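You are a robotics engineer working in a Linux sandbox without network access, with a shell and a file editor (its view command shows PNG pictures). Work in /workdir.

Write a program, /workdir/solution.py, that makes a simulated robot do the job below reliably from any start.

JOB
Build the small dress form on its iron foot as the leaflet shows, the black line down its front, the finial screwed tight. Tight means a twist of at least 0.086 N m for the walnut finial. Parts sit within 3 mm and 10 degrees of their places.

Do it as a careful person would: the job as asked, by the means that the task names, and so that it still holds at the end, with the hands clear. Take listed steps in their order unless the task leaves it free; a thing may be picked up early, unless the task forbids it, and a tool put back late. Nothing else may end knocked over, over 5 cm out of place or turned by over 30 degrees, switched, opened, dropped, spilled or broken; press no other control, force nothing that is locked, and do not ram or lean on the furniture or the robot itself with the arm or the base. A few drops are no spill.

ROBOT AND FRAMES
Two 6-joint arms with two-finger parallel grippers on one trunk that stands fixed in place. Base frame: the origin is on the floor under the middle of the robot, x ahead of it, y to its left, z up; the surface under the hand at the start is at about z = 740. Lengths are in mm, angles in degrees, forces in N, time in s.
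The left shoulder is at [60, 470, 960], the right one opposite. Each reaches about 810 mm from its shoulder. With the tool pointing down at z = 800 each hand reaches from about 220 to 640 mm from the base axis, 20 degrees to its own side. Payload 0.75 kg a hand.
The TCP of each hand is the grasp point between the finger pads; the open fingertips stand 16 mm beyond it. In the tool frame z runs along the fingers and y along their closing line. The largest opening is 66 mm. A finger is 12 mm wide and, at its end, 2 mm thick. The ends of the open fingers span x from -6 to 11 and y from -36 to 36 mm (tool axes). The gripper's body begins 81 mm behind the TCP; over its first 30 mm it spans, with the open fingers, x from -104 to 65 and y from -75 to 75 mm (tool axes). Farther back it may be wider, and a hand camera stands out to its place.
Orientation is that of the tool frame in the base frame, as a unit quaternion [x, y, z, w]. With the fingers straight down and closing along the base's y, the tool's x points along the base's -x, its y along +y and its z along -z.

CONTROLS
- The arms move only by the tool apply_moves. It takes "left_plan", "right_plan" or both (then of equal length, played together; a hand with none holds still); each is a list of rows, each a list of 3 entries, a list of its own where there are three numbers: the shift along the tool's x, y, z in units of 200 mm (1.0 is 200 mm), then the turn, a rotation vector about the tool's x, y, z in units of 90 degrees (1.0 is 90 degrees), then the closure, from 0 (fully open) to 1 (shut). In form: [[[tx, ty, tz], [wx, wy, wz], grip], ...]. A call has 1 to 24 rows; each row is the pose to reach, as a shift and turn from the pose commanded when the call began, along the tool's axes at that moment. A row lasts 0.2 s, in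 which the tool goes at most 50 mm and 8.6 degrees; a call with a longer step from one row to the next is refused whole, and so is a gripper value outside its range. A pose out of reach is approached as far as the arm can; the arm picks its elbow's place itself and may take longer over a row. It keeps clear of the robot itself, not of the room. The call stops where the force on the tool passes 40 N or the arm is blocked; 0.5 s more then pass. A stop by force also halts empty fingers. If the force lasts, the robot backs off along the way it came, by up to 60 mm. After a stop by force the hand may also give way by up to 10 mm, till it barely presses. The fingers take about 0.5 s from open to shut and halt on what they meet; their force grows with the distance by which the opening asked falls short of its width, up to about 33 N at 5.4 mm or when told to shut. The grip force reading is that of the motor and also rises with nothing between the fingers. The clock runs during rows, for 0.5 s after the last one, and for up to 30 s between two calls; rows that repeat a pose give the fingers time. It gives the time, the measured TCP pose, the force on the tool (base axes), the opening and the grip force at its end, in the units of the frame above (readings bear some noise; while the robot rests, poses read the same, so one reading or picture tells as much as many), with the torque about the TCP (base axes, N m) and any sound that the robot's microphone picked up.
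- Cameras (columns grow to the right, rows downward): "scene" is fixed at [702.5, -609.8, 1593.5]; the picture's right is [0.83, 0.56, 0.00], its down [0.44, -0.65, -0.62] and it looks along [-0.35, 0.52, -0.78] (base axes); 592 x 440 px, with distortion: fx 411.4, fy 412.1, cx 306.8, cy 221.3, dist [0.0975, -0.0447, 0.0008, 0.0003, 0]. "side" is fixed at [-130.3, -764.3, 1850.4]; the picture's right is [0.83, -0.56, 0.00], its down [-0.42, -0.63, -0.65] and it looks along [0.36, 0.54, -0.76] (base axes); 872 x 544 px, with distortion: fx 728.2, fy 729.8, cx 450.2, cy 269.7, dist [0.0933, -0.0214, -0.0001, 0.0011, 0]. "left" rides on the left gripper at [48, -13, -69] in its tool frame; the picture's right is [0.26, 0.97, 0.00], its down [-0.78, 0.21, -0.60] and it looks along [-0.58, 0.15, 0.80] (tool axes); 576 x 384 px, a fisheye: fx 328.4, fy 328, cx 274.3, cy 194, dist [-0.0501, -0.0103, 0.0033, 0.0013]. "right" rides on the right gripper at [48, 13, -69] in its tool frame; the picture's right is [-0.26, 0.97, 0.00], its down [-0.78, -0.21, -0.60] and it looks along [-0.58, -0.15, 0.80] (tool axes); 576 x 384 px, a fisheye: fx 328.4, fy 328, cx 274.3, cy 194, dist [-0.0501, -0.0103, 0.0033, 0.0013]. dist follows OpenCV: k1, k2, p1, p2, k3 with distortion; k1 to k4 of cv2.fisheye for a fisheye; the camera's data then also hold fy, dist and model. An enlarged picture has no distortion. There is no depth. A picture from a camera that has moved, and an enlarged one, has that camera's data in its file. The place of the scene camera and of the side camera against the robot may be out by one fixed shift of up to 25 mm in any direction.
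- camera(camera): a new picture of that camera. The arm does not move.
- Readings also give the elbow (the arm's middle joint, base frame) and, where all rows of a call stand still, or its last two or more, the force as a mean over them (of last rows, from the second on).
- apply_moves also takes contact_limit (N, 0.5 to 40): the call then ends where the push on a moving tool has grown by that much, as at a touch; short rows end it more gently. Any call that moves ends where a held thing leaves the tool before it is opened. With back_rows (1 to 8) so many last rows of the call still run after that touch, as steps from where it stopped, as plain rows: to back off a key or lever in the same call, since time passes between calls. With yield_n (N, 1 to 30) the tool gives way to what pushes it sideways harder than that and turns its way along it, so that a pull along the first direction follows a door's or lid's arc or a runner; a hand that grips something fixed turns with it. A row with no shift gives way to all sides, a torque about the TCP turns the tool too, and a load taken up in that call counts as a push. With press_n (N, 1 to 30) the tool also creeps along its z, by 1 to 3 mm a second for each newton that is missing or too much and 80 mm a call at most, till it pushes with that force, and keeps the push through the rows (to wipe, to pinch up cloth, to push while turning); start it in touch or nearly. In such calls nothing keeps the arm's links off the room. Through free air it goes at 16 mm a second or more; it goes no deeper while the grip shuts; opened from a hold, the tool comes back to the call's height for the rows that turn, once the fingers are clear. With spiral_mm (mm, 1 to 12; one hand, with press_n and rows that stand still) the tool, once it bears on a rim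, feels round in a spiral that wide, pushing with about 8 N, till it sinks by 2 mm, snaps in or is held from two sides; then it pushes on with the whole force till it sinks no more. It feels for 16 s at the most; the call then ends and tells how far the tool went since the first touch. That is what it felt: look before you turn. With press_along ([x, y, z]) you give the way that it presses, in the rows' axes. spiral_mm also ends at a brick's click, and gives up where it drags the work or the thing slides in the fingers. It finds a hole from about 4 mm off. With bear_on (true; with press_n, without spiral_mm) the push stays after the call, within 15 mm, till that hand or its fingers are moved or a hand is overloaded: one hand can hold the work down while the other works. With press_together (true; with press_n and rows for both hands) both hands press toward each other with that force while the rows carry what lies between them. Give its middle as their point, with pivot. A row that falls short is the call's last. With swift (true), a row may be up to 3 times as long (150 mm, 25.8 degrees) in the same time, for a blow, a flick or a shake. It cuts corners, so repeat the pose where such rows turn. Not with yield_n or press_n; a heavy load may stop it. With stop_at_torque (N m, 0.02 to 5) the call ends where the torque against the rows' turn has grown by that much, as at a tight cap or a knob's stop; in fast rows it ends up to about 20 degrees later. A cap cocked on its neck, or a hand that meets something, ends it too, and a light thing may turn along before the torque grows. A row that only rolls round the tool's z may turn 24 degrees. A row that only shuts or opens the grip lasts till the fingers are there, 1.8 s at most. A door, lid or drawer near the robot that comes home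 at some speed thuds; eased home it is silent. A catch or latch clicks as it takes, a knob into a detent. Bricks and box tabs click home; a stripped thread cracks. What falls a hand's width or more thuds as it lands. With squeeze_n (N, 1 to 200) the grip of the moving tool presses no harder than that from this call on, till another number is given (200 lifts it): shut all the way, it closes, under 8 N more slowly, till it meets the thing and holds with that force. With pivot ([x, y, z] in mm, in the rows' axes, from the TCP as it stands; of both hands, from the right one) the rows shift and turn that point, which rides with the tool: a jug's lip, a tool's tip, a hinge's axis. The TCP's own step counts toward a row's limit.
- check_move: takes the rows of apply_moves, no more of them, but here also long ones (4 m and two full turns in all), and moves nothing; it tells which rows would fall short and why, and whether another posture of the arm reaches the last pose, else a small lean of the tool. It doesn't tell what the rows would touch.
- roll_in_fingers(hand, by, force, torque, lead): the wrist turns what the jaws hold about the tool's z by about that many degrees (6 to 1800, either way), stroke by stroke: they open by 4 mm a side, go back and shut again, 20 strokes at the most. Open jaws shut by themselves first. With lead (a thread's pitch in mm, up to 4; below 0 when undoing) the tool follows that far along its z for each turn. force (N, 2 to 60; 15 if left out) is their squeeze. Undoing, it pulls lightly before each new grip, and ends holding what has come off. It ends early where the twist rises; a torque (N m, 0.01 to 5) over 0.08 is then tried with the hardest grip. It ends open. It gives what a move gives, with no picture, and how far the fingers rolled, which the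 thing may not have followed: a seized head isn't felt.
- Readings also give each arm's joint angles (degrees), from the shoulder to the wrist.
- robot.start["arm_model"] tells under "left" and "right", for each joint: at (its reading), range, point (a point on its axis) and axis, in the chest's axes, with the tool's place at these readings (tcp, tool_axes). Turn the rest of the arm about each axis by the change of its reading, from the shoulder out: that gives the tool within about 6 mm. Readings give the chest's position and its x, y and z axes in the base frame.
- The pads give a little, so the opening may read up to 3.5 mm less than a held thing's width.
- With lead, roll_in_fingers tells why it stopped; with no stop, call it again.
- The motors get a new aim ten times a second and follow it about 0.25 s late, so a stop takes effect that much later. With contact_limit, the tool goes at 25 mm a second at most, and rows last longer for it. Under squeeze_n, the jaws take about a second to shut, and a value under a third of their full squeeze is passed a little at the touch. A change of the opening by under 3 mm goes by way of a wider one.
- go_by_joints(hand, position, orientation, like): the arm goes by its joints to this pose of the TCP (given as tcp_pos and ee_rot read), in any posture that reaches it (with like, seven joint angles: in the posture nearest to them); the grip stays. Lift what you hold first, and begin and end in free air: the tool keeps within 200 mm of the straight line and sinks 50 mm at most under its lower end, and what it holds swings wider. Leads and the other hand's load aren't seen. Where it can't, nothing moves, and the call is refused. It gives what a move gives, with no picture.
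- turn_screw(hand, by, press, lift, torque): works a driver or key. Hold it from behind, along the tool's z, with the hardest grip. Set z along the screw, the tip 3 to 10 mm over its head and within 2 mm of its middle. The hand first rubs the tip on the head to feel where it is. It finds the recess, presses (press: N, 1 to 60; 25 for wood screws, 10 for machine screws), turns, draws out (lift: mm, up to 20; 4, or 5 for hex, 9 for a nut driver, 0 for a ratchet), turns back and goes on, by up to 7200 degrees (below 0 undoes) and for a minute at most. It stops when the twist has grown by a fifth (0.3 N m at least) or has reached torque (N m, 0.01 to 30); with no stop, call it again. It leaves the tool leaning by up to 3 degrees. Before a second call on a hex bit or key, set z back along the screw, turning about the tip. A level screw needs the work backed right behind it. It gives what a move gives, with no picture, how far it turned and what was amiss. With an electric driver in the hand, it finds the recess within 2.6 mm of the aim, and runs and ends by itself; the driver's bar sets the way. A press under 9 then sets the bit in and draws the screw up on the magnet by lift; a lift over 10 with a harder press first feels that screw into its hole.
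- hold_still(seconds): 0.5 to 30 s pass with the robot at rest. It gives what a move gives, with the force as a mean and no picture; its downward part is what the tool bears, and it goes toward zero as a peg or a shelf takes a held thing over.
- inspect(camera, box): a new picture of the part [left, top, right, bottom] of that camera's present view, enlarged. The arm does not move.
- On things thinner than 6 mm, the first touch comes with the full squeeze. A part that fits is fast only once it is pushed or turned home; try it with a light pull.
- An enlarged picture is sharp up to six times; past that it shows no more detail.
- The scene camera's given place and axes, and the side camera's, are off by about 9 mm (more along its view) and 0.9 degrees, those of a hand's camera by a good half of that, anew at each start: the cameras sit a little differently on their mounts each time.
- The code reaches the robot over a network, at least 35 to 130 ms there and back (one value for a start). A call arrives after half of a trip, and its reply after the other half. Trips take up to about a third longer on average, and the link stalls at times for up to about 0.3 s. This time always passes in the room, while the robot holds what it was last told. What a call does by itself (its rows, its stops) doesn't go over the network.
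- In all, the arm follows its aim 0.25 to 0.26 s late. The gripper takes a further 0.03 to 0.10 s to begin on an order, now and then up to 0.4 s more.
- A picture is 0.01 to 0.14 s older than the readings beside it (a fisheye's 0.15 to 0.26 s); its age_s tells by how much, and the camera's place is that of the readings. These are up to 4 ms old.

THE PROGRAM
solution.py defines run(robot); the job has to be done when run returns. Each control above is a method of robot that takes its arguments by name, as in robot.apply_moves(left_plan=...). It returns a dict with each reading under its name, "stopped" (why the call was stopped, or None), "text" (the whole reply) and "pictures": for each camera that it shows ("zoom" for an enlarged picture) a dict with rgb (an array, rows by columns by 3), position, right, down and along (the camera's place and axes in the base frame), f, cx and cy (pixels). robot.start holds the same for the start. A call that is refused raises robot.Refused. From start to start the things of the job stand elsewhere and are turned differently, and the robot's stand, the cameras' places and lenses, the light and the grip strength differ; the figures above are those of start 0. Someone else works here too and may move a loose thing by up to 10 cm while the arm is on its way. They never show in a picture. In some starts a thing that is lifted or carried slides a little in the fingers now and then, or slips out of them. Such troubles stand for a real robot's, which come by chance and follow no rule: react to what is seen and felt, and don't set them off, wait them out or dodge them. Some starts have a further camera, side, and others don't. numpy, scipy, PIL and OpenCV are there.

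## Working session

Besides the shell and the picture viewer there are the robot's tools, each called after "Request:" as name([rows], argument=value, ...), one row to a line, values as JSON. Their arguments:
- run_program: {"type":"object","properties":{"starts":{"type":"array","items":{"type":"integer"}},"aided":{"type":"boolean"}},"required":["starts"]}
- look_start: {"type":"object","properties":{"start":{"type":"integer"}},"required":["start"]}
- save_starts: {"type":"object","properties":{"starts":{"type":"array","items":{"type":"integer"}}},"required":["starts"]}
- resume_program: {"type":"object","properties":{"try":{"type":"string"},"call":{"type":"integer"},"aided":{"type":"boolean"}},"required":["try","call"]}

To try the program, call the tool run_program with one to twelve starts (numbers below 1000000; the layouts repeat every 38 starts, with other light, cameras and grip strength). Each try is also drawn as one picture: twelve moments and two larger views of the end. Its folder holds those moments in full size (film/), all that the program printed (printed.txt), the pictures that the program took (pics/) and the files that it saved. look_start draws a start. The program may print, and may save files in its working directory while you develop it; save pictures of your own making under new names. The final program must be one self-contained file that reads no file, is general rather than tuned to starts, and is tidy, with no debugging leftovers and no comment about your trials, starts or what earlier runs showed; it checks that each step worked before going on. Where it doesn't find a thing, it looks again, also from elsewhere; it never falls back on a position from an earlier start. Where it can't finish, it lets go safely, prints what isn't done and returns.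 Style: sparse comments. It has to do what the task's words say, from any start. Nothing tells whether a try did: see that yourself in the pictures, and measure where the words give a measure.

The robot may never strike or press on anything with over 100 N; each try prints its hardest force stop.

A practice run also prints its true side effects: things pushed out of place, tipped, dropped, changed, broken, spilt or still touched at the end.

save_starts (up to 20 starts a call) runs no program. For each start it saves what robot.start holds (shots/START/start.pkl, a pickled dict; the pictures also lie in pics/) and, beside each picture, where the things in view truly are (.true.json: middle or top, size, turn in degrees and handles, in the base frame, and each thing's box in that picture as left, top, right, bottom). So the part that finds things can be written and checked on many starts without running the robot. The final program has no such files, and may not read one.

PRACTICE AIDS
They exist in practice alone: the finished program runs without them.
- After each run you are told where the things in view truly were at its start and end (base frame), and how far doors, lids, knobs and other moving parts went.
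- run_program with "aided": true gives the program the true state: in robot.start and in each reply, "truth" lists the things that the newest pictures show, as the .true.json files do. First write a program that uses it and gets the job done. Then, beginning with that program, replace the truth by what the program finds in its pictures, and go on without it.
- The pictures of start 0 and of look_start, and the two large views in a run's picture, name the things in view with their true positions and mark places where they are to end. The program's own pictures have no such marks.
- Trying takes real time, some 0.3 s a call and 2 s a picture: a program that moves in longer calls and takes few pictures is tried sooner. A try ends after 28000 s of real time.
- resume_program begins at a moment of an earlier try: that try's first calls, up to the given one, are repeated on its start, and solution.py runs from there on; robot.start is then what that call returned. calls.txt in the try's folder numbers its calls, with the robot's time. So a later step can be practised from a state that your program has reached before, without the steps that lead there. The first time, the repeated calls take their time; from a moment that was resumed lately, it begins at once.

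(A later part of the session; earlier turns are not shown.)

```bash
cd /workdir && cat src/f_plan.py
```

```text
# ---------------------------------------------------------------- planning

STANDOFF = 60.0
LEANS, ALL_LEANS = (0, 12, -12, 22, -22, 30, -30, 37, -37, 44, -44, 53, -53), range(-84, 85, 3)
PAD_HEIGHTS = {"column": 44, "plate": 9.5, "hem": 14, "waist": 15, "rib": 18, "ring": 9.2, "finial": 15}
STAND = (118, -122)  # How far the upper front edge of the robot's stand lies ahead of the shoulders and above them.


def block(x0, x1, y0, y1, z0, z1):
    sides = [np.linspace(a, b, math.ceil((b - a) / 24) + 1) for a, b in ((x0, x1), (y0, y1), (z0, z1))]
    return np.array([p for p in itertools.product(*sides) if any(v in (s[0], s[-1]) for v, s in zip(p, sides))])


# The right hand's rail, camera, bracket and wrist.
HAND_POINTS = np.r_[block(-24, 24, -79, 79, -97, -71), block(36, 68, 2, 27, -90, -66),
                    block(-117, -35, -28, 28, -135, -90), block(-36, 36, -36, 36, -225, -100)]
FINGER_POINTS = np.concatenate([np.linspace(a, b, 6) for a, b in zip(FINGER.points, FINGER.points[4:])])
FOREARM_POINTS = block(-24, 24, -24, 24, 0, LINK)[::2]


def backed(T, distance):
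    return T @ pose((0, 0, -distance))


def standoff(arm, tool):
    """The posture from which to approach a pose: straight behind it, or a little steeper."""
    poses = [backed(moved(tool, 0, unit(np.cross(UP, tool[:3, 2])) * steeper), STANDOFF) for steeper in (0, 10)]
    return next((q for T in poses[:1 + (tool[2, 2] > -0.85)] if (q := arm.solve(T, 4)) is not None), None)


class Grip:
    """A pose of the tool in a part's frame: pads at a point, closing line turned by yaw, fingers leaning about it."""

    def __init__(self, point, yaw, lean, width, cost=0.0, frame=np.eye(4)):
        self.pose = placed(frame @ hinge("z", yaw) @ hinge("y", 180 - lean), PAD, point)
        self.point, self.lean, self.width, self.cost = point, lean, width, cost + abs(lean) / 30
        self.opening = min(OPENING, width + 24, 2.1 * width)

    @property
    def slant(self):
        return between(self.pose[:3, 2], -UP)


def grips_for(part, T, leans):
    """The grips worth trying on a part that rests as in pose T."""
    body, tilt, upward = part.solids[0], tilt_of(T), bearing(T[2, :3])
    height, width = PAD_HEIGHTS.get(part.name, 12), np.ptp(body.corners[:, 1])
    if part.slab and 50 < tilt < 130:
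        point = part.middle + heading(upward) * (max(part.solids[1].corners @ heading(upward)) + 9)
        return [Grip(point, yaw, lean, part.height, 2, hinge("z", upward) @ hinge("y", 90))
                for lean in leans for yaw in (90, -90)]
    if part.round and tilt < 60:
        return [Grip(UP * (height + min(abs(lean), 53) / 20), upward + yaw, lean, width)
                for lean in leans for yaw in range(0, 360, 15)]
    if part.round:
        return [Grip(UP * share * part.height, upward + yaw, side * lean, width, abs(0.6 - share))
                for lean in (37, 44, 53, 66, 78, 90, 102, 114, 126, 134) for side in (1, -1)
                for yaw in (0, 15, -15, 180, 165, 195) for share in (0.6, 0.2)[:1 + (part.height > 40 and lean > 60)]]
    if tilt > 90:
        return [Grip((0, body.middle[1], 0.3 * part.height), yaw, wrap(180 + lean), width)
                for lean in leans for yaw in (0, 180)]
    if part.name == "shoulder":  # Its sides taper: only its peg gives a hold.
        return peg_grips(part, leans, 0)
    return peg_grips(part, leans, 2) + [Grip((0, body.middle[1], height + abs(lean) / 30), yaw, lean, width)
                                        for lean in leans for yaw in (0, 180)]


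def peg_grips(part, leans, cost):
    """Across the peg's flats, a little askew, or from corner to corner."""
    a, b, c, d = part.solids[1].points[:4]
    holds = [(UP * part.height, skew, d[1] - a[1] + abs(skew) / 4, abs(skew) / 8) for skew in (0, 20, -20)]
    holds += [((p + q) / 2, bearing(q - p) + 90, norm(q - p), 3) for p, q in ((c, d), (a, c), (b, d))]
    return [Grip(point + UP * (7.3 + abs(lean) / 25), yaw + turn, lean, width, cost + worse)
            for point, yaw, width, worse in holds for turn in (0, 180) for lean in leans]


def set_down_attitudes(part, grip, start, upright):
    """How to hold a part as it is let go: as it lay at the start, upright, or leaning so that it falls upright."""
    if not upright:
        poses = [placed(start, part.middle, (0, 0, 0))]
    elif grip.slant < 60:
        poses = [spin(0)]
    else:
        poses = [pose(turn=unit(np.cross(UP, grip.pose[:3, 2])) * (grip.slant - lean)) for lean in (58, 50)]
    points = np.r_[part.corners, finger_ends(grip.pose, grip.width)]
    return [raised(T, -apply(T, points)[:, 2].min()) for T in poses]


class Planner:
    def __init__(self, bench):
        self.bench = bench
        self.builder = self.site = self.dock = None
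        self.berth = 30

    def body(self, arm, q, width, load=None):
        tool = arm.fk(q)
        forearm = hinge("z", q[0], arm.shoulder) @ hinge("y", q[1]) @ hinge("y", q[2], (CRANK, 0, LINK))
        finger = FINGER_POINTS + [0, width / 2, 0]
        hand = np.r_[finger, finger * [1, -1, 1], HAND_POINTS * [1, arm.mirror, 1]]
        if load:
            hand = np.r_[hand, apply(inv(arm.grip), load.corners[::2])]
        return np.r_[apply(tool, hand), apply(forearm, FOREARM_POINTS)]

    def clearance(self, points, things, berth=8):
        """The least distance from the parts, the leaflet, the robot's own stand and, less strictly, the ground."""
        bench = self.bench
        if bench.leaflet.pose is None:
            return np.minimum(points[:, 2] - bench.table - 120, 730 - points[:, 0]).min()
        least = (points[:, 2] - bench.table - BOARD[2] * (bench.on_board(points) > -1)).min() + 3
        least = min(least, (points[:, [0, 2]] - bench.arms[0].shoulder[[0, 2]] - STAND).max(1).min())
        x, y, z = apply(inv(bench.leaflet.pose), points).T
        back, half, top = LEAFLET
        least = min(least, np.maximum.reduce([0.87 * (z * back / top - x), np.abs(y) - half, z - top]).min() - 8)
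        for part, T in things:
            near = points[norm(points - apply(T, part.middle)) < part.radius + 40]
            if len(near):
                stacked = T[2, 3] > bench.table + 25
                least = min(least, part.distance(apply(inv(T), near)).min() - berth * stacked)
        return least

    def room(self, arm, postures):
        """The clearance of an arm, as it is now loaded, from everything, the other arm included."""
        points = np.concatenate([self.body(arm, q, arm.width if arm.load else OPENING, arm.load) for q in postures])
        other = self.other(arm)
        balls = apply(other.tool, [(0, 0, -25), (-25, 0, -105), (0, 0, -195)])
        apart = (norm(points[:, None] - balls) - [70, 100, 60]).min()
        return min(apart, self.clearance(points, self.bench.standing(arm.load)))

    def other(self, arm):
        return next(a for a in self.bench.arms if a is not arm)

    def route(self, arm, goal):
        """Postures that lead to the goal through free air."""
        start = arm.aim

        def lifted(q, z):
            T = arm.fk(q)
            if z <= T[2, 3]:
                return q
            inward = -heading(q[0])
            return next((p for d in range(0, 200, 15)
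                         if (p := arm.solve(moved(T, UP * (z - T[2, 3]) + inward * d), 3)) is not None), q)

        def free(stations, margin):
            for a, b in zip(stations, stations[1:]):
                n = int(np.max(np.abs(b - a) / [2, 2, 3, 6, 6, 10])) + 3
                sweep = np.linspace(a, b, n)[1:-1]
                needed = min([margin] + [self.room(arm, [q]) - 2 for q in (a, b) if q is start or q is goal])
                ends = [self.room(arm, [q]) for q in (a, b) if q is not start and q is not goal]
                if min([self.room(arm, sweep), *ends]) < needed or n > 9 and self.room(arm, sweep[3:-3]) < margin:
                    return False
            return True

        top = max(arm.fk(q)[2, 3] for q in (start, goal))
        heights = sorted([top] + [self.bench.table + z for z in (0, 110, 160, 230, 300, 370, 430)])
        ways = [[lifted(start, z), lifted(goal, z)] for z in heights]
        detours = [[a, np.r_[a[0], PARK[1:]], np.r_[b[0], PARK[1:5], b[5]], b] for a, b in ways[::2]]
        ways += [[lifted(start, z), via, lifted(via, arm.fk(goal)[2, 3]), lifted(goal, z)]
                 for z in self.bench.table + np.array([75, 110, 160]) for via in self.waypoints(arm, goal, z)]
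        detours += [[lifted(start, z), lifted(via, z), via] for z in heights[-3::2]
                    for via in self.waypoints(arm, goal, arm.fk(goal)[2, 3])]
        if arm.load:
            ways.sort(key=lambda way: self.exposure(arm, [start, *way, goal]))
        ways += detours
        for margin in (22, 10, 2):
            for way in ways:
                stations = [start] + [q for q in way if q is not start and q is not goal] + [goal]
                if free(stations, margin):
                    return stations[1:]
        raise Trouble(f"the {arm.side} arm finds no free way")

    def waypoints(self, arm, goal, z):
        """Postures like the goal, at a height over places of the board that are not far out of the way."""
        start, end, places = arm.tool[:3, 3], arm.fk(goal), self.board_grid(70, 60)
        detour = across(places, start) + across(places, end[:3, 3]) - across(start, end[:3, 3])
        poses = [placed(spin(bearing(place - arm.shoulder) - goal[0]) @ end, (0, 0, 0), (*place[:2], z))
                 for place in places[detour < 220]]
        return [q for T in poses if (q := arm.solve(T, 5)) is not None]

    def exposure(self, arm, stations):
        """How much harm a slip along the way could do: more from high up, near the table's edge and over parts."""
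        poses = [arm.fk(q) for a, b in zip(stations, stations[1:]) for q in np.linspace(a, b, 6)]
        rows = np.array([max(norm(shift) / 40, norm(turn) / 7) for shift, turn in map(gap, poses, poses[1:])])
        points = np.array(poses)[:, :3, 3]
        points = (points[1:] + points[:-1]) / 2
        height = np.maximum(points[:, 2] - self.bench.table - 30, 0)
        harm = 0.05 + height / 700 + np.exp(-np.maximum(self.bench.from_brink(points), 0) / (20 + 0.3 * height))
        for part, _ in self.bench.standing(arm.load):
            harm += 0.15 * (across(points, part.centre) < part.half.mean() + arm.load.half.mean() + 10)
        return rows @ harm

    def gaze(self, arm, point, distance, roll=None, slants=range(0, 90, 10), aside=40):
        """A posture whose camera sees a point `aside` degrees off the fingers, at one of the slants from plumb."""
        outward = bearing(point - arm.shoulder)
        options = []
        for s, a, r in itertools.product(slants, range(-90, 91, 30), range(-160, 180, 20)):
            sight = hinge("z", outward + a, point) @ hinge("y", 180 - s) @ hinge("z", r, (0, 0, -distance))
            q = arm.solve(placed(sight @ hinge("y", aside), arm.camera.mount[:3, 3], sight[:3, 3]), 8)
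            if q is not None:
                turn = np.abs(q - arm.aim).max() / 2 if roll is None else abs(wrap(r - roll))
                options.append((abs(s - slants[0]) * 3 + abs(a) / 2 + turn, q))
        return next((q for _, q in sorted(options, key=lambda o: o[0]) if self.room(arm, [q]) > 25), None)

    def display(self, arm):
        """A posture that holds the load upright over the board, beside the form and toward the other arm."""
        apart = self.other(arm).shoulder[1] - self.site[1, 3]
        for more, ahead, height in itertools.product((0, -30, 40), (0, -40, -80), (220, 320)):
            point = self.site[:3, 3] + [ahead, math.copysign(max(abs(apart) - 680, 150) + more, apart), height]
            T = placed(spin(bearing(point - arm.shoulder) - arm.aim[0]) @ levelled(arm.tool, -UP), PAD, point)
            if (q := arm.solve(T, 5)) is not None and self.room(arm, [q]) > 25:
                return q
        return None

    def reaches(self, arm, T, grip, things, stretch=False):
        """The posture for a grip on a part at pose T, if there is room for it. May narrow the grip's opening."""
        tool = T @ grip.pose
        q = arm.solve(tool, 9, stretch) if tool[2, 2] < -0.5 else None
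        if q is None or (above := standoff(arm, tool)) is None:
            return None
        if self.clearance(self.body(arm, above, OPENING), things, self.berth) > 8:
            for opening in (grip.opening, min(grip.opening, grip.width + 8)):
                if self.clearance(self.body(arm, q, opening), things, self.berth) > 2.9:
                    grip.opening = opening
                    return q
        return None

    def pickups(self, arm, part, T, things, most=np.inf, stretch=False):
        """The grips by which an arm can take a part at pose T, the best first."""
        options = []
        for grip in grips_for(part, T, ALL_LEANS if stretch else LEANS):
            if stretch and arm.ik(T @ grip.pose)[1] > SHOULDER_STOP:
                grip.pose, grip.cost = backed(grip.pose, 3), grip.cost + 3
            if grip.cost <= most and (q := arm.solve(T @ grip.pose, 9, stretch)) is not None:
                awkward = abs(T[2, :3] @ grip.pose[:3, 1]) + norm(q - q.clip(LOWEST, HIGHEST))
                options.append((grip.cost + awkward + (abs(q[5] - arm.aim[5]) + abs(q[5]) + abs(q[3])) / 400, grip))
        return (grip for _, grip in sorted(options, key=lambda o: o[0])
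                if self.reaches(arm, T, grip, things, stretch) is not None)

    def stack(self, part):
        """The form on its site as it will stand before that part goes on, and the part's seat."""
        kit, T = self.bench.kit, self.site
        below = []
        for lower in kit[:kit.index(part)]:
            below.append((lower, T))
            T = raised(T, lower.height)
        return below, T

    def later(self, part):
        """The things that will stand about when it is that part's turn."""
        kit = self.bench.kit
        return self.stack(part)[0] + self.bench.standing(*kit[:kit.index(part) + 1])

    def mounting_grip(self, part, T):
        """A straight grip by which the builder can both take the part from pose T and seat it."""
        seat = self.stack(part)[1]
        options = []
        for grip in itertools.islice(self.pickups(self.builder, part, T, self.later(part), 0), 6):
            if (q := self.builder.solve(seat @ grip.pose, 6)) is not None:
                options.append((abs(q[5] - self.builder.ik(T @ grip.pose)[5]) + 10 * len(options), grip))
        return min(options, key=lambda o: o[0])[1] if options else None

    def off_lane(self, points, site):
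        """Distance from the line along which the foot slides to a site."""
        start = self.bench.kit[0].pose[:2, 3]
        way, offsets = site[:2] - start, points[..., :2] - start
        return norm(offsets - way * np.clip(offsets @ way / (way @ way + 1e-6), 0, 1)[..., None])

    def board_grid(self, margin, spacing=20):
        x, y = BOARD[:2] - margin
        return apply(self.bench.board.pose, [(a, b, 0) for a in np.linspace(-x, x, int(2 * x / spacing) + 1)
                                             for b in np.linspace(-y, y, int(2 * y / spacing) + 1)])

    def choose_site(self):
        """The arm that builds, a place for the foot over which it can hold its hand upright, and a dock nearby
        where the other arm can leave parts for it."""
        foot = self.bench.kit[0]
        loose = [part for part, T in self.bench.standing(foot) if across(T[:3, 3], foot.centre) > 10]
        places = np.array([part.centre for part in loose]).reshape(-1, 3)
        sizes = np.array([part.half.max() for part in loose])
        docks, options = self.board_grid(25), []
        for arm in self.bench.arms:
            fetched = (across(places, arm.shoulder) > 590).sum()
            cost = (np.maximum(across(docks, self.other(arm).shoulder) - 580, 0) / 50
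                    + np.maximum(across(docks, arm.shoulder) - 570, 0)
                    + np.maximum(130 - self.bench.from_brink(docks), 0) / 35
                    + (across(docks[:, None], places) < 50 + sizes).sum(1))
            for site in [foot.pose[:3, 3], *self.board_grid(72)]:
                if 330 < across(site, arm.shoulder) < 460:
                    docking = cost + np.maximum(175 - across(docks, site), 0) / 15
                    blocking = (self.off_lane(places, site) < 68 + sizes) | (across(places, site) < 125)
                    total = (across(site, foot.centre) / 100 + 1.5 * blocking.sum() + fetched
                             + max(180 - self.bench.from_brink(site), 0) / 50)
                    options.append((total + docking.min() * (fetched > 0), arm, site, docks[docking.argmin()]))
        if not options:
            raise Trouble("neither arm can work over the board")
        _, self.builder, site, self.dock = min(options, key=lambda o: o[0])
        self.site = placed(foot.pose, (0, 0, 0), site)

    def foot_astray(self):
        return across(self.bench.kit[0].centre, self.site[:3, 3]) > 15

    def haul(self, grip):
        """Postures that draw the foot to its site, the hand righting itself on the way."""
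        foot = self.bench.kit[0]
        start, way = foot.pose @ grip.pose, (self.site - foot.pose)[:3, 3] * [1, 1, 0]
        way += unit(way) * 10
        return [self.builder.ik(placed(start @ hinge("y", max(grip.lean - 12, 0) * s), PAD,
                                       apply(start, PAD) + way * s - 2 * UP))
                for s in np.linspace(0, 1, int(norm(way) / 14) + 5)]

    def hauling_grip(self):
        foot = self.bench.kit[0]
        outward = bearing(foot.centre + self.site[:3, 3] - 2 * self.builder.shoulder) - yaw_of(foot.pose)
        for lean in range(12, 54, 3):
            grip = Grip(UP * 25, outward, lean, 27)
            if self.reaches(self.builder, foot.pose, grip, []) is not None:
                return grip
        raise Trouble("the foot is out of reach")

    def lane(self):
        """Points that the foot and the hand will sweep through."""
        foot, grip = self.bench.kit[0], self.hauling_grip()
        rims = [apply(foot.pose, oval(z, 64, n=24)) + (self.site - foot.pose)[:3, 3] * s
                for s in np.linspace(0.1, 1, 15) for z in (2, 20)]
        return np.concatenate(rims + [self.body(self.builder, q, grip.opening) for q in self.haul(grip)[::2]])

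    def in_the_way(self):
        """A part that lies in the foot's lane, or could not be reached once the form stands."""
        lane = self.lane() if self.foot_astray() else None
        for part, T in self.bench.standing(self.bench.kit[0]):
            if lane is not None and part.distance(apply(inv(T), lane)).min() < 6:
                return part
            if not self.within_reach(part, self.later(part)) and self.within_reach(part, self.bench.standing(part)):
                return part
        return None

    def within_reach(self, part, things):
        return any(any(self.pickups(arm, part, part.pose, things, stretch=stretch))
                   for stretch in (False, True) for arm in self.bench.arms)

    def relocation(self, part, for_later):
        """An arm, a grip and a pose on the board from which the builder can mount the part, or None.
        A part on its side may first have to be laid so that the builder can stand it up."""
        things = self.bench.standing(part)
        lying, steepest = tilt_of(part.pose) > 60, 130 if part.slab else 60
        ways = [(1.9, True), (np.inf, True)] + [(np.inf, False)] * lying
        for stretch, (most, upright) in itertools.product((False, True), ways):
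            for arm in (self.builder, self.other(self.builder)):
                grips = (grip for grip in self.pickups(arm, part, part.pose, things, most, stretch)
                         if grip.slant < steepest or not upright)
                grips = list(itertools.islice(grips, 150))
                for grip, T in self.settings(arm, part, grips[::1 + len(grips) // 45], part.pose, for_later, upright):
                    if (self.mounting_grip(part, self.stood(T)) if upright else
                            any(g.slant < steepest for g in self.pickups(self.builder, part, T, things))):
                        return arm, grip, T
        return None

    def stood(self, T):
        return raised(levelled(T), self.bench.board.pose[2, 3] - T[2, 3])

    def settings(self, arm, part, grips, start, for_later=False, upright=True):
        """Grips and free poses on the board in which an arm can set down a part taken at `start`, the best first."""
        things = self.bench.standing(part)
        lane = self.lane() if self.foot_astray() else np.zeros((1, 3))
        others = np.concatenate([lane[lane[:, 2] < self.bench.table + 90], *(apply(T, p.corners) for p, T in things)])
        places = self.board_grid(22)
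        space = np.min([across(places, other.centre) - other.half.mean() for other, _ in things], 0)
        space = np.minimum(space, self.off_lane(places, self.site[:3, 3]) - 64)
        if for_later:
            space = np.minimum(space, across(places, self.dock) - 50)
        space -= part.half.mean()
        apart, reach = across(places, self.site[:3, 3]), across(places, self.builder.shoulder)
        cost = np.maximum(50 - space, 0) * 4 + np.maximum(180 - apart, 0) * 3 + np.maximum(reach - 550, 0)
        cost += np.maximum((40 if upright else 80) - self.bench.on_board(places), 0) * 2
        cost += np.maximum(130 - self.bench.from_brink(places), 0) * 3
        cost += across(places, start[:3, 3] if arm is self.builder else arm.shoulder)
        usable = (space > 8) & (reach > 250) & (reach < 578) & (across(places, arm.shoulder) < 740) & bool(grips)
        holds = [(grip, arm.ik(start @ grip.pose), spin(-bearing((A @ grip.pose)[:3, :3] @ [0.05, 0, 1])) @ A)
                 for grip in grips for A in set_down_attitudes(part, grip, start, upright)]
        for place in places[usable][np.argsort(cost[usable])][:80]:
            options = []
            for (grip, taken, attitude), yaw in itertools.product(holds, range(0, 360, 30)):
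                T = hinge("z", bearing(place - arm.shoulder) + yaw, place) @ attitude
                if (q := arm.solve(T @ grip.pose, 9)) is not None:
                    options.append((grip.cost + np.abs(q - taken).max() / 150 + abs(taken[5]) / 400, grip, T))
            for _, grip, T in sorted(options, key=lambda o: o[0])[:12]:
                if part.distance(apply(inv(T), others)).min() > 9 and self.reaches(arm, T, grip, things) is not None:
                    yield grip, T
```

```bash
cd /workdir && cat src/d_arm.py
```

```text
# ---------------------------------------------------------------- arms

CRANK, LINK, HAND, OPENING = 59.6, 300.0, 199.7, 66.0
LOWEST, HIGHEST = np.array([-165, -60, 14, -165, 13, -165]), np.array([165, 68, 160, 165, 121, 165])
PARK, SHOULDER_STOP = np.array([0.0, -25, 108, 0, 97, 0]), 69.4
PLAY, LEARNING = np.array([0.28, 0.7, 0.4, 0.03, 0.02, 0.2]), np.array([0.4, 0.6, 0.5, 0.05, 0.05, 0.1])
PAD = np.array([2.5, 0.0, 9.0])
FINGER = Solid([rectangle(-75, -20, 20, 5, 26), rectangle(-45, -28, 30, 4, 28),
                rectangle(-22, -19, 20, 2.5, 22), rectangle(16, -2.5, 8, 0, 2)])


class Trouble(Exception):
    """A step did not work out."""


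def finger_poses(tool, width):
    return [tool @ np.diag([1, side, 1, 1]) @ pose((0, width / 2, 0)) for side in (1, -1)]


def finger_ends(tool, width):
    return np.concatenate([apply(T, FINGER.points[-4:]) for T in finger_poses(tool, width)])


def hinge(axis, angle, shift=(0, 0, 0)):
    c, s = math.cos(math.radians(angle)), math.sin(math.radians(angle))
    x, y, z = shift
    if axis == "y":
        return np.array([[c, 0, s, x], [0, 1, 0, y], [-s, 0, c, z], [0, 0, 0, 1]])
    return np.array([[c, -s, 0, x], [s, c, 0, y], [0, 0, 1, z], [0, 0, 0, 1]])


class Arm:
    """Works in true joint angles: what the motors read, plus offsets that the pictures give."""

    def __init__(self, robot, side):
        self.robot, self.side, self.mirror = robot, side, 1 if side == "right" else -1
        self.shoulder = np.add(robot.start["chest position"], robot.start["arm_model"][side]["point"][1])
        self.offset, self.sag, self.trend = np.zeros(6), np.zeros(6), np.zeros(6)
        self.closure, self.load, self.grip, self.astray = 0.0, None, None, False
        self.read(robot.start)
        self.command = self.aim = self.motors
        self.camera = Camera(robot, side, self)

    def fk(self, q):
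        return (hinge("z", q[0], self.shoulder) @ hinge("y", q[1]) @ hinge("y", q[2], (CRANK, 0, LINK))
                @ hinge("z", q[3], (0, 0, LINK)) @ hinge("y", q[4]) @ hinge("z", q[5], (0, 0, HAND)))

    def ik(self, T):
        x, y, z = T[:3, 3] - HAND * T[:3, 2] - self.shoulder
        upper, crank = math.hypot(CRANK, LINK), math.degrees(math.atan2(CRANK, LINK))
        d = min(max(math.hypot(x, y, z), 20), upper + LINK - 1e-6)
        swing, lean = math.degrees(math.atan2(y, x)), math.degrees(math.atan2(math.hypot(x, y), z))
        first = lean - math.degrees(math.acos((upper ** 2 + d * d - LINK ** 2) / (2 * upper * d))) - crank
        second = lean + math.degrees(math.acos((LINK ** 2 + d * d - upper ** 2) / (2 * LINK * d)))
        M = (hinge("z", swing) @ hinge("y", second)).T @ T
        wrist = math.atan2(M[1, 2], M[0, 2]), math.acos(max(-1, min(1, M[2, 2]))), math.atan2(M[2, 1], -M[2, 0])
        return np.array([swing, first, second - first, *map(math.degrees, wrist)])

    def solve(self, T, spare=0, stretch=False):
        """The posture for a pose, or None. At a stretch, the shoulder nears its stop and the wrist straightens."""
        q, spare = self.ik(T), spare * np.array([1, 0.25, 0.8, 1, 0.5, 1])
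        low, high = LOWEST + spare, HIGHEST - spare
        if stretch:
            high[1], low[4] = SHOULDER_STOP, 7
        return q if ((q > low) & (q < high)).all() else None

    @property
    def joints(self):
        return self.motors + self.offset

    @property
    def tool(self):
        return self.fk(self.joints)

    @property
    def load_pose(self):
        return self.tool @ inv(self.grip)

    @property
    def empty(self):
        return self.width < 1.5

    def read(self, reply):
        *axis, w = reply[self.side + "_ee_rot"]
        turn = unit(axis) * 2 * math.degrees(math.atan2(norm(axis), w))
        self.motors = self.ik(pose(reply[self.side + "_tcp_pos"], turn))
        self.width, self.twist = reply[self.side + "_width"], reply[self.side + "_wrist_torque"][2]
        return reply

    def reset(self, q):
        """Goes to a posture by the robot's own path, after which the commanded pose is known exactly."""
        T = self.fk(q - self.offset)
        turn = np.radians(turn_of(T))
        self.read(self.robot.go_by_joints(
            hand=self.side, position=T[:3, 3].tolist(),
            orientation=[*(unit(turn) * math.sin(norm(turn) / 2)).tolist(), math.cos(norm(turn) / 2)],
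            like=np.insert((q - self.offset) * [self.mirror, 1, 1, self.mirror, 1, self.mirror], 2, 0).tolist()))
        self.command, self.aim, self.astray = q - self.offset, q, False

    def send(self, commands, **options):
        """Plays motor commands, one a row, or more where the step is too long for one."""
        path = []
        for a, b in zip([self.command, *commands], commands):
            shift, turn = gap(self.fk(a), self.fk(b))
            most = 8.2 if np.abs(a - b)[:5].max() > 1e-6 else 23
            path += list(np.linspace(a, b, int(max(norm(shift) / 47, norm(turn) / most)) + 2)[1:])
        for first in range(0, len(path), 24):
            start, width = inv(self.fk(self.command)), self.width
            steps = [start @ self.fk(q) for q in path[first:first + 24]]
            rows = [[(T[:3, 3] / 200).tolist(), (turn_of(T) / 90).tolist(), self.closure] for T in steps]
            reply = self.read(self.robot.apply_moves(**{self.side + "_plan": rows}, **options))
            self.command = path[first + len(rows) - 1]
            self.astray |= self.command[1] > SHOULDER_STOP - 0.5
            if slid := self.load and not self.empty and self.width < width - 6:
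                self.grip = placed(self.grip, PAD, UP * self.load.top)
            if reply["stopped"] or norm(gap(self.fk(self.command), self.fk(self.motors))[0]) > 45:
                self.command, self.aim, self.astray = self.motors, self.joints, True
                if "torque grew" in (reply["stopped"] or ""):
                    break
                raise Trouble(f"a move {reply['stopped'] or 'fell short of its aim'}")
            if slid:
                raise Trouble(f"the {self.load.name} has slid in the fingers")
        return reply

    def roll(self, by, pace=22.0, **options):
        """Turns the last joint alone, by `pace` degrees a row."""
        path = np.linspace(self.command, self.command + [0, 0, 0, 0, 0, by], int(abs(by) / pace) + 2)[1:]
        for stretch in np.array_split(path, int(abs(by) / 155) + 1):
            self.send(stretch, **options)
        self.aim = self.joints

    def follow(self, path, rest=1):
        """Plays postures, one a row, leading each joint by its friction."""
        commands = []
        for q in path:
            self.trend = np.clip(self.trend + (q - self.aim) / 0.1, -1, 1)
            self.aim = q
            commands.append(q - self.offset + self.sag + PLAY * self.trend)
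        self.send(commands + commands[-1:] * rest)

    def travel(self, stations):
        """Sweeps through postures in free air, gently at both ends."""
        stations = [self.aim, *stations]
        dense = np.concatenate([np.linspace(a, b, 25) for a, b in zip(stations, stations[1:])])
        poses = [self.fk(q) for q in dense]
        steps = [max(norm(s) / 40, norm(t) / 7.2) + 1e-6 for s, t in map(gap, poses, poses[1:])]
        run = np.r_[0, np.cumsum(steps)]
        calls = math.ceil(run[-1] / 21)
        rows = np.arange(math.ceil(run[-1] / calls + 1))
        pace = np.minimum(np.minimum(rows, rows[::-1]) + 0.5, 1)
        for k in range(calls):
            at = (k + np.cumsum(pace) / pace.sum()) * run[-1] / calls
            self.follow(np.transpose([np.interp(at, run, column) for column in dense.T]), int(k == calls - 1))
        self.learn()

    def learn(self):
        self.sag = (self.sag + LEARNING * (self.aim - self.joints)).clip(-2, 2)
        self.aim = self.joints

    def relax(self):
        """From the next row on, no joint strains against its friction, so that none slips by itself."""
        self.aim, self.trend = self.joints, np.zeros(6)

    def glide(self, T, step=12.0, rest=1):
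        """Moves the tool along a straight line."""
        start = self.fk(self.aim)
        shift, turn = gap(start, T)
        n = math.ceil(max(norm(shift) / step, norm(turn) / 6, 0.5))
        path = [self.ik(moved(start, shift * k / n, turn * k / n)) for k in range(1, n + 1)]
        for first in range(0, n, 22):
            self.follow(path[first:first + 22], rest)

    def open(self, width=OPENING):
        self.closure = max(0.0, 1 - width / OPENING)
        self.send([self.command])

    def shut(self):
        self.open(0)
```

```bash
cd /workdir && cat src/e_bench.py; sed -n 1,45p runs/032_start96/log.txt | cut -c1-200
```

```text
# ---------------------------------------------------------------- what is where

FOUND, SURE = 0.52, 0.68
JOINT_DOUBT = [1, 0.7, 0.7, 2.5, 2, 5]


class Bench:
    """The known places of things, and the sightings from which the arms and their cameras are calibrated."""

    def __init__(self, arms):
        self.arms = arms
        self.kit, self.board, self.leaflet = make_kit(), make_board(), make_leaflet()
        self.table = 740.0
        self.trails, self.old_trails = {}, []

    def standing(self, *without):
        return [(part, part.pose) for part in self.kit if part.pose is not None and part not in without]

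    def missing(self):
        return [part for part in self.kit if part.pose is None]

    def blockers(self, view, centre, radius, *without):
        """The known parts that may hide a ball of space."""
        ray = centre - view.eye
        return [(part.solids[0], T, 1.0) for part, T in self.standing(*without)
                if (part.centre - view.eye) @ ray > 0 and view.eye[2] > T[2, 3] + part.top
                and norm(np.cross(part.centre - view.eye, unit(ray))) < radius + part.radius]

    def on_board(self, points):
        """How far inside the board's edge points lie."""
        return (BOARD[:2] - np.abs(apply(inv(self.board.pose), points)[..., :2])).min(-1)

    def from_brink(self, points):
        """How far points lie from the table's near edge, which is just past the board's."""
        return apply(inv(self.board.pose), points)[..., 0] + BOARD[0] + 25

    def rested(self, view, part, fit):
        """A fitted pose, moved along the line of sight until it rests on the board or on the table."""
        T = fit.pose
        centre = apply(T, part.middle)
        inside = self.on_board(centre) if self.board.pose is not None else 20
        if tilt_of(T) < (12 if inside > 8 else 4):
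            T = placed(levelled(T), part.middle, centre)
            inside += 8
        level = self.table + BOARD[2] * (inside > 2)
        ray = unit(centre - view.eye)
        fit.afloat = (level - apply(T, part.corners)[:, 2].min()) / ray[2]
        doubt = depth_doubt(view, part, fit)
        if abs(fit.afloat) > 4 * doubt + 1:
            return fit.pose
        return moved(T, ray * fit.afloat / (1 + (1.3 / doubt) ** 2))

    def note(self, view, part, fit):
        """Takes a fit as the place of a loose part."""
        T = self.rested(view, part, fit)
        if part.pose is None or norm(gap(part.pose, T)[0]) > 8:
            self.forget(part)
        part.pose = T
        self.log(view, part, fit)

    def log(self, view, part, fit):
        if view.camera.arm:
            seen = apply(inv(view.pose), apply(fit.pose, part.middle))
            self.trails.setdefault(part, []).append((view.camera, view.motors, seen, depth_doubt(view, part, fit)))

    def forget(self, part):
        if part in self.trails:
            self.old_trails.append((self.trails.pop(part), self.known_height(part)))
        part.pose = None

    def known_height(self, part):
        flat = part.pose is not None and tilt_of(part.pose) < 1 and part.pose[2, 3] < self.table + 22
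        if flat and (self.board.pose is None or self.on_board(part.centre) > 8):
            return BOARD[2] + part.middle[2]
        return None

    def calibrate(self):
        """Joint offsets, camera mounts and table height that make all sightings of each thing agree."""
        knobs = [(arm, values, i) for arm in self.arms for values in (arm.offset, arm.camera.error) for i in range(6)]
        prior = 1 / np.square(sum((JOINT_DOUBT + arm.camera.doubt for arm in self.arms), []) + [3.0])
        trails = self.old_trails + [(trail, self.known_height(part)) for part, trail in self.trails.items()]
        for tolerance in (40, 15, 6, 3, 2.5):
            errors = np.array([values[i] for _, values, i in knobs] + [self.table - 740])
            H = np.diag(prior / (1 + prior * errors ** 2 / 4))
            g, cache = -H @ errors, {}
            for trail, height in trails:
                terms = []
                for camera, motors, seen, depth in trail:
                    if id(motors) not in cache:
                        cache[id(motors)] = camera_rates(camera, motors, knobs)
                    C, rates = cache[id(motors)]
                    ray = C[:3, :3] @ unit(seen)
                    spread = np.eye(3) * (0.3 + 0.0015 * norm(seen)) ** 2 + np.outer(ray, ray) * depth ** 2
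                    terms.append((apply(C, seen), (rates @ np.r_[seen, 1]).T, np.linalg.inv(spread)))
                if height:
                    rates = np.zeros((3, len(prior)))
                    rates[2, -1] = 1
                    terms.append((UP * (self.table + height), rates, np.diag([0, 0, 4.0])))
                places, rates, weights = map(np.array, zip(*terms))
                W = weights
                for _ in range(4):
                    miss = places - np.linalg.solve(W.sum(0), np.einsum("nij,nj->i", W, places))
                    off = np.einsum("ni,nij,nj->n", miss, weights, miss)
                    used, W = W, weights / (1 + off / tolerance ** 2)[:, None, None]
                rates = rates - np.linalg.solve(used.sum(0), (used @ rates).sum(0))
                H += np.einsum("nia,nib->ab", rates, used @ rates)
                g -= np.einsum("ni,nia->a", miss, used @ rates)
            step = np.linalg.solve(H, g)
            for (_, values, i), change in zip(knobs, step):
                values[i] += change
            self.table += step[-1]
        for arm in self.arms:
            arm.aim = arm.joints

    def spot(self, view, part, guesses, radius, doubt=(6, 6, 6, 5, 5, 10), blockers=(), needed=FOUND):
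        """The best fit of a part within a distance of guesses that share their middle, or None."""
        if view is None:
            return None
        centre = apply(guesses[0], part.middle)
        sight = unit(view.eye - centre)
        normal = UP if sight[2] > 0.5 else sight
        extent = radius + 1.1 * part.radius / (sight @ normal) + 4
        blockers = [*blockers, *self.blockers(view, centre, extent, part)]
        grain = max(1.4 * view.grain(centre), extent / 90, part.radius / 45)
        chart = Chart(view, levelled(pose(centre), normal), extent, grain)
        slides = [chart.slide(part, T, radius) for T in guesses]
        fit = best([best_fit(view, chart, part, slides, doubt, blockers),
                    Fit(view, part, guesses[0], doubt, blockers, 2)])
        shifts = [sight * nearer for nearer in (0, 3, -3, 7, -7)] + [*chart.pose[:3, :2].T, *-chart.pose[:3, :2].T]
        for _ in range(2):
            if view.shaded and doubt[2] > 1 and 0.2 < fit.quality < 0.8:
                fit = best([fit] + [Fit(view, part, moved(fit.pose, shift), doubt, blockers, 1.5) for shift in shifts])
        return fit if fit.quality > needed else None

    def scan(self, view, parts, beyond=60, tumbled=False):
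        """Searches a whole view, up to a distance beyond the board, for loose parts: a list of (part, fit)."""
        level = self.table + BOARD[2]
        cell = np.clip(0.11 * (view.eye[2] - level), 20, 50)
        cells = np.array([(x, y, level) for x in np.arange(200 + cell, 850, 2 * cell)
                          for y in np.arange(-900, 900, 2 * cell)])
        cells = cells[view.clear(cells[:, None] + rectangle(14, -cell, cell, -cell, cell) * [0.6, 0.6, 1]).any(1)]
        cells = cells[self.in_range(cells, beyond, cell)]
        if not len(cells) or not parts:
            return []
        centre, radius = (cells.min(0) + cells.max(0)) / 2 + UP * 14, np.ptp(cells, axis=0).max() / 2 + cell + 75
        sheet = [] if self.leaflet.pose is None else [(self.leaflet.solids[0], self.leaflet.pose, 5.0)]
        chart = Chart(view, pose(centre), radius, max(1.3, radius / 250), sheet + self.blockers(view, centre, radius))
        columns, rows = chart.pixel(cells + UP * 14).astype(int).T
        found = []
        for part in parts:
            attitudes = part.attitudes(tumbled)
            hinted = cells[chart.hints(part, cell + 0.4 * part.radius)[rows, columns]]
            scores = [max(chart.slide(part, moved(T, c), cell + 2)[0] for T in attitudes[::2]) for c in hinted]
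            for k in np.argsort(scores)[::-1][:3]:
                if scores[k] > max(0.15, 0.7 * max(scores)):
                    slides = [chart.slide(part, moved(T, hinted[k]), cell + 2) for T in attitudes]
                    blockers = sheet + self.blockers(view, hinted[k], 2 * cell + part.radius)
                    fit = best_fit(view, chart, part, slides, (15, 15, 15, 5, 5, 10), blockers)
                    if fit.quality > FOUND + 0.08 * part.round and fit.share > 0.6:
                        found.append((part, fit))
        return [(part, fit) for part, fit in found if self.in_range(fit.pose[:3, 3], beyond)]

    def in_range(self, points, beyond, slack=0):
        if self.board.pose is None:
            return points[..., 0] < 700 + slack
        return (self.on_board(points) > -beyond - slack) & (self.from_brink(points) > -15 - slack)

    def adopt(self, sightings, slack=3):
        """Gives the parts that have no place yet those free places that, taken together, suit them best."""
        scores, spots, poses = np.zeros((len(self.kit), len(sightings))), [], {}
        for view, part, fit in sightings:
            T = self.rested(view, part, fit)
            centre = apply(T, part.middle)
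            score = fit.quality / (1 + (fit.afloat / (depth_doubt(view, part, fit) + slack) / 3) ** 4)
            taken = any(other.distance(apply(inv(U), [[*centre[:2], other.centre[2]]]))[0] < 5
                        for other, U in self.standing() if abs(other.centre[2] - centre[2]) < 40
                        and (other.name != "foot" or part.last_seen is None or across(other.centre, centre) < 22))
            refuted = part.missed_at is not None and across(part.missed_at, centre) < 12
            if part.pose is None and score > FOUND - 0.04 and not taken and not refuted:
                spots.append(centre)
                key = self.kit.index(part), int(np.argmax(across(np.array(spots), centre) < 20 + slack))
                score += 0.3 * (part.radius > 33)
                if score > scores[key]:
                    scores[key], poses[key] = score, T
        for key in zip(*linear_sum_assignment(scores, maximize=True)):
            if key in poses:
                self.kit[key[0]].pose = poses[key]

    def gather(self, views, wanted, slack):
        sightings = []
        for view in views:
            hits = self.scan(view, wanted)
            sightings += [(view, *hit) for hit in hits]
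            self.adopt([(view, part, fit) for part, fit in hits if part.radius > 33 and fit.quality > 0.75], slack)
            wanted = [part for part in wanted if part.pose is None]
        self.adopt(sightings, slack)

    def find_fingertips(self, camera, views):
        """Corrects a hand camera's mount by where it sees its own fingers."""
        tips, mount, needed = make_fingertips(), camera.mount, SURE
        for view in views:
            view.pose, view.blockers = mount, []
            guesses = [pose(unit(view.eye) * nearer) for nearer in sorted(range(-24, 25, 3), key=abs)]
            fit = self.spot(view, tips, guesses, 18, [10] * 3 + [0.4] * 3)
            if fit and fit.quality > needed:
                camera.mount, camera.doubt[:3], needed = inv(fit.pose) @ mount, [0.4] * 3, fit.quality
        trace("tips", needed * 100, *gap(mount, camera.mount))
        for view in views:
            view.refresh()

    def digest(self, views):
        """Finds the kit and the board in overlapping views from both hands, and calibrates on them."""
        for arm in self.arms:
            self.find_fingertips(arm.camera, [view for view in views if view.camera is arm.camera])
        self.gather(views, [part for part in self.kit if part.radius > 33], 15)
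        self.review(views, 55)
        self.find_board(views)
        self.gather(views, self.missing(), 3)
        self.review(views, 8)

    def review(self, views, radius):
        self.trails, best = {}, {}
        for view in views:
            for part, T in self.standing():
                fit = view.clear(part.centre[None])[0] and self.spot(view, part, [T], radius, (15, 15, 15, 4, 4, 10))
                if fit and fit.share > 0.6:
                    self.log(view, part, fit)
                    if part not in best or fit.quality > best[part][1].quality:
                        best[part] = view, fit, inv(view.pose) @ fit.pose
        self.calibrate()
        for view in views:
            view.refresh()
        for part, (view, fit, seen) in best.items():
            fit.pose = view.pose @ seen
            part.pose = self.rested(view, part, fit)

    def find_board(self, views):
        places = np.array([part.centre for part, _ in self.standing()])
        frame = pose((*(places.min(0) + places.max(0))[:2] / 2, self.table + BOARD[2]))
        total, count = 0, 0
        for view in views:
            chart = Chart(view, frame, 680, 3.5, faint=0.02)
            total, count = total + np.array(chart.edges) * chart.known, count + chart.known
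        chart.edges = (total + 0.05) / (count + 0.25)
        self.board.pose = max((chart.slide(self.board, frame @ spin(yaw), 220) for yaw in np.arange(-20, 20, 0.7)),
                              key=lambda slide: slide[0])[1]
        for doubt in (3, 0.2):
            for view in views:
                fit = Fit(view, self.board, self.board.pose, [doubt, doubt, 1e-3, 1e-4, 1e-4, doubt / 5], reach=5)
                if fit.quality > 0.3:
                    self.board.pose = fit.pose

    def find_leaflet(self, cameras):
        """Trues the fixed cameras on the board. Unseen, the leaflet is taken to stand right at the board's edge."""
        board, leaflet, needed = self.board, self.leaflet, FOUND
        leaflet.pose = board.pose @ pose((BOARD[0] + 30, 0, -BOARD[2]))
        for camera in cameras:
            view = camera.take(board.centre + UP * 60, 520)
            fit = self.spot(view, board, [board.pose], 40, (20, 20, 20, 1, 1, 1.5))
            if fit:
                camera.mount = board.pose @ inv(fit.pose) @ camera.mount
                view.refresh()
                guess = board.pose @ pose((BOARD[0] + 80, 0, -BOARD[2]))
                chart = Chart(view, pose(apply(guess, leaflet.middle)), 750, 5, faint=0.03)
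                slides = [chart.slide(leaflet, guess @ pose((0, y, 0), (0, 0, yaw)), 45)
                          for y in (-135, -45, 45, 135) for yaw in range(-20, 21, 2)]
                for _, T in sorted(slides, key=lambda slide: -slide[0])[:5]:
                    fit = Fit(view, leaflet, T, (30, 30, 2, 0.3, 2, 3), reach=12)
                    if fit.quality > needed:
                        leaflet.pose, needed = levelled(fit.pose), fit.quality


def depth_doubt(view, part, fit):
    return 0.4 + norm(fit.pose[:3, 3] - view.eye) * (0.1 + 0.3 * fit.grain) / part.radius


def camera_rates(camera, motors, knobs):
    """A hand camera's pose, and how it changes with each calibrated value."""
    C = camera.pose(motors)
    rates = np.zeros((len(knobs) + 1, 3, 4))
    for k, (arm, values, i) in enumerate(knobs):
        if arm is camera.arm:
            values[i] += 0.01
            rates[k] = (camera.pose(motors) - C)[:3] / 0.01
            values[i] -= 0.01
    return C, rates


def best(fits):
    return max(fits, key=lambda fit: fit.quality)


def best_fit(view, chart, part, slides, doubt, blockers):
    """Fits the best few distinct slides, and, if none convinces, the best one leaning each way."""
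    starts = []
    for _, T in sorted(slides, key=lambda slide: -slide[0]):
        if len(starts) < 3 and all(norm(gap(T, other)[1]) > 40 for other in starts):
            starts.append(T)
    reach = max(2.5, 2 * chart.step)
    fit = best(Fit(view, part, T, doubt, blockers, reach) for T in starts)
    if 0.2 < fit.quality < SURE and doubt[3] > 2 and part.name != "finial":
        centre = apply(fit.pose, part.middle)
        leans = [placed(moved(T, 0, heading(way) * lean), part.middle, centre)
                 for T in starts[:2] for way in range(0, 360, 45) for lean in (16, 36)]
        leans = sorted((chart.slide(part, T, 8) for T in leans), key=lambda slide: -slide[0])[:3]
        fit = best([fit] + [Fit(view, part, T, doubt, blockers, reach) for _, T in leans])
    return fit
  43.2 c24 tips 96.3 [ 1.1 -1.2 -8.9] [-0.2 -0.1  0.4]
  43.2 c24 tips 96.9 [ 1.4 -1.9 -7.1] [-0.  -0.2  0.4]
  43.2 c27 scan 1 scene
  43.2 c28 scan 2 scene
  43.2 c29 scan 3 scene
  43.2 c30 scan 4 scene
  43.2 c31 scan 5 scene
  43.2 c32 scan 6 scene
  43.2 c33 scan 7 scene
  43.2 c34 scan 8 scene
  43.2 c35 scan 9 side
  43.2 c36 scan 10 side ring q0.67 t27 [ 777. -407.  751.];
  61.9 c38 look 11 right ring NONE
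  61.9 c38 examine None
  61.9 c39 scan 12 side ring q0.61 t28 [ 258. -491.  753.];
  66.5 c41 look 13 right ring q0.54 s1.00 [ -9.8 -22.3  14.5] [39.  63.1 76.9]
  66.5 c41 examine None
  66.5 c41 hunted [('ring', (array([ 249.7, -524.2,  757.6]), 93))]
  66.5 c41 cal left [-1.4 -0.  -0.2  3.4 -0.7 -2.1] [ 0.   0.   0.   0.1 -0.2 -0. ] 741.0
  66.5 c41 cal right [-1.  -0.2 -0.1  2.1  0.8  0.8] [-0.1  0.  -0.   0.1 -0.2  0. ] 741.0
  66.5 c41   foot [523.4 -11.2 750.1] -90.1 0.0
  66.5 c41   column [529.7 305.7 749.9] -20.2 0.0
  66.5 c41   plate [613.5 188.  749.9] 37.0 0.0
  66.5 c41   hem [ 361.3 -320.5  750.2] -90.1 0.0
  66.5 c41   hip [464.7 180.1 750.1] -90.8 0.0
  66.5 c41   belly [ 565.7 -262.2  750.1] -143.9 0.0
  66.5 c41   waist [411.6 376.5 750. ] 45.2 0.0
  66.5 c41   rib [ 462.9 -413.6  746.4] -164.6 13.8
  66.5 c41   bust [364.  131.3 750.1] 21.5 0.0
  66.5 c41   shoulder [ 452.1 -151.   749.9] -4.7 0.0
  66.5 c41   neck [648.8 -99.5 740.9] 0.6 0.0
  66.5 c41   ring [ 249.7 -524.2  757.6] 73.6 93.3
  66.5 c41   finial [334.6  32.7 749.9] -0.5 0.0
  66.5 c41   board [463.9 -13.4 749.8] -0.3 0.0
  66.5 c41   leaflet [683.1 103.4 747.4] -2.6 0.0
  66.5 c41 site right [ 431.7 -208.1  749.8] [403.8 -33.3 749.8]
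  66.5 c41 == TAKE shoulder right grip(z31 y0 l0 o23) [ 452.1 -151.   749.9]
  70.7 c43 look 14 right shoulder NONE
  70.7 c43 TROUBLE the shoulder is not where it was
  73.3 c45 scan 15 right shoulder q0.79 t0 [ 504. -134.  750.];
  73.3 c45 hunted [('shoulder', (array([ 504.4, -133.6,  750.1]), 0))]
  73.3 c45 == TAKE shoulder right grip(z31 y0 l0 o23) [ 504.4 -133.6  750.1]
  76.2 c47 look 16 right shoulder q0.93 s1.00 [0.3 0.3 0.7] [-0.1 -0.2  0. ]
  76.2 c47 afloat shoulder 0.8
  80.1 c50 closed w 9.9 [ 1.5 -0.2 -0.1] [ 0.1 -0.   0.2]
```

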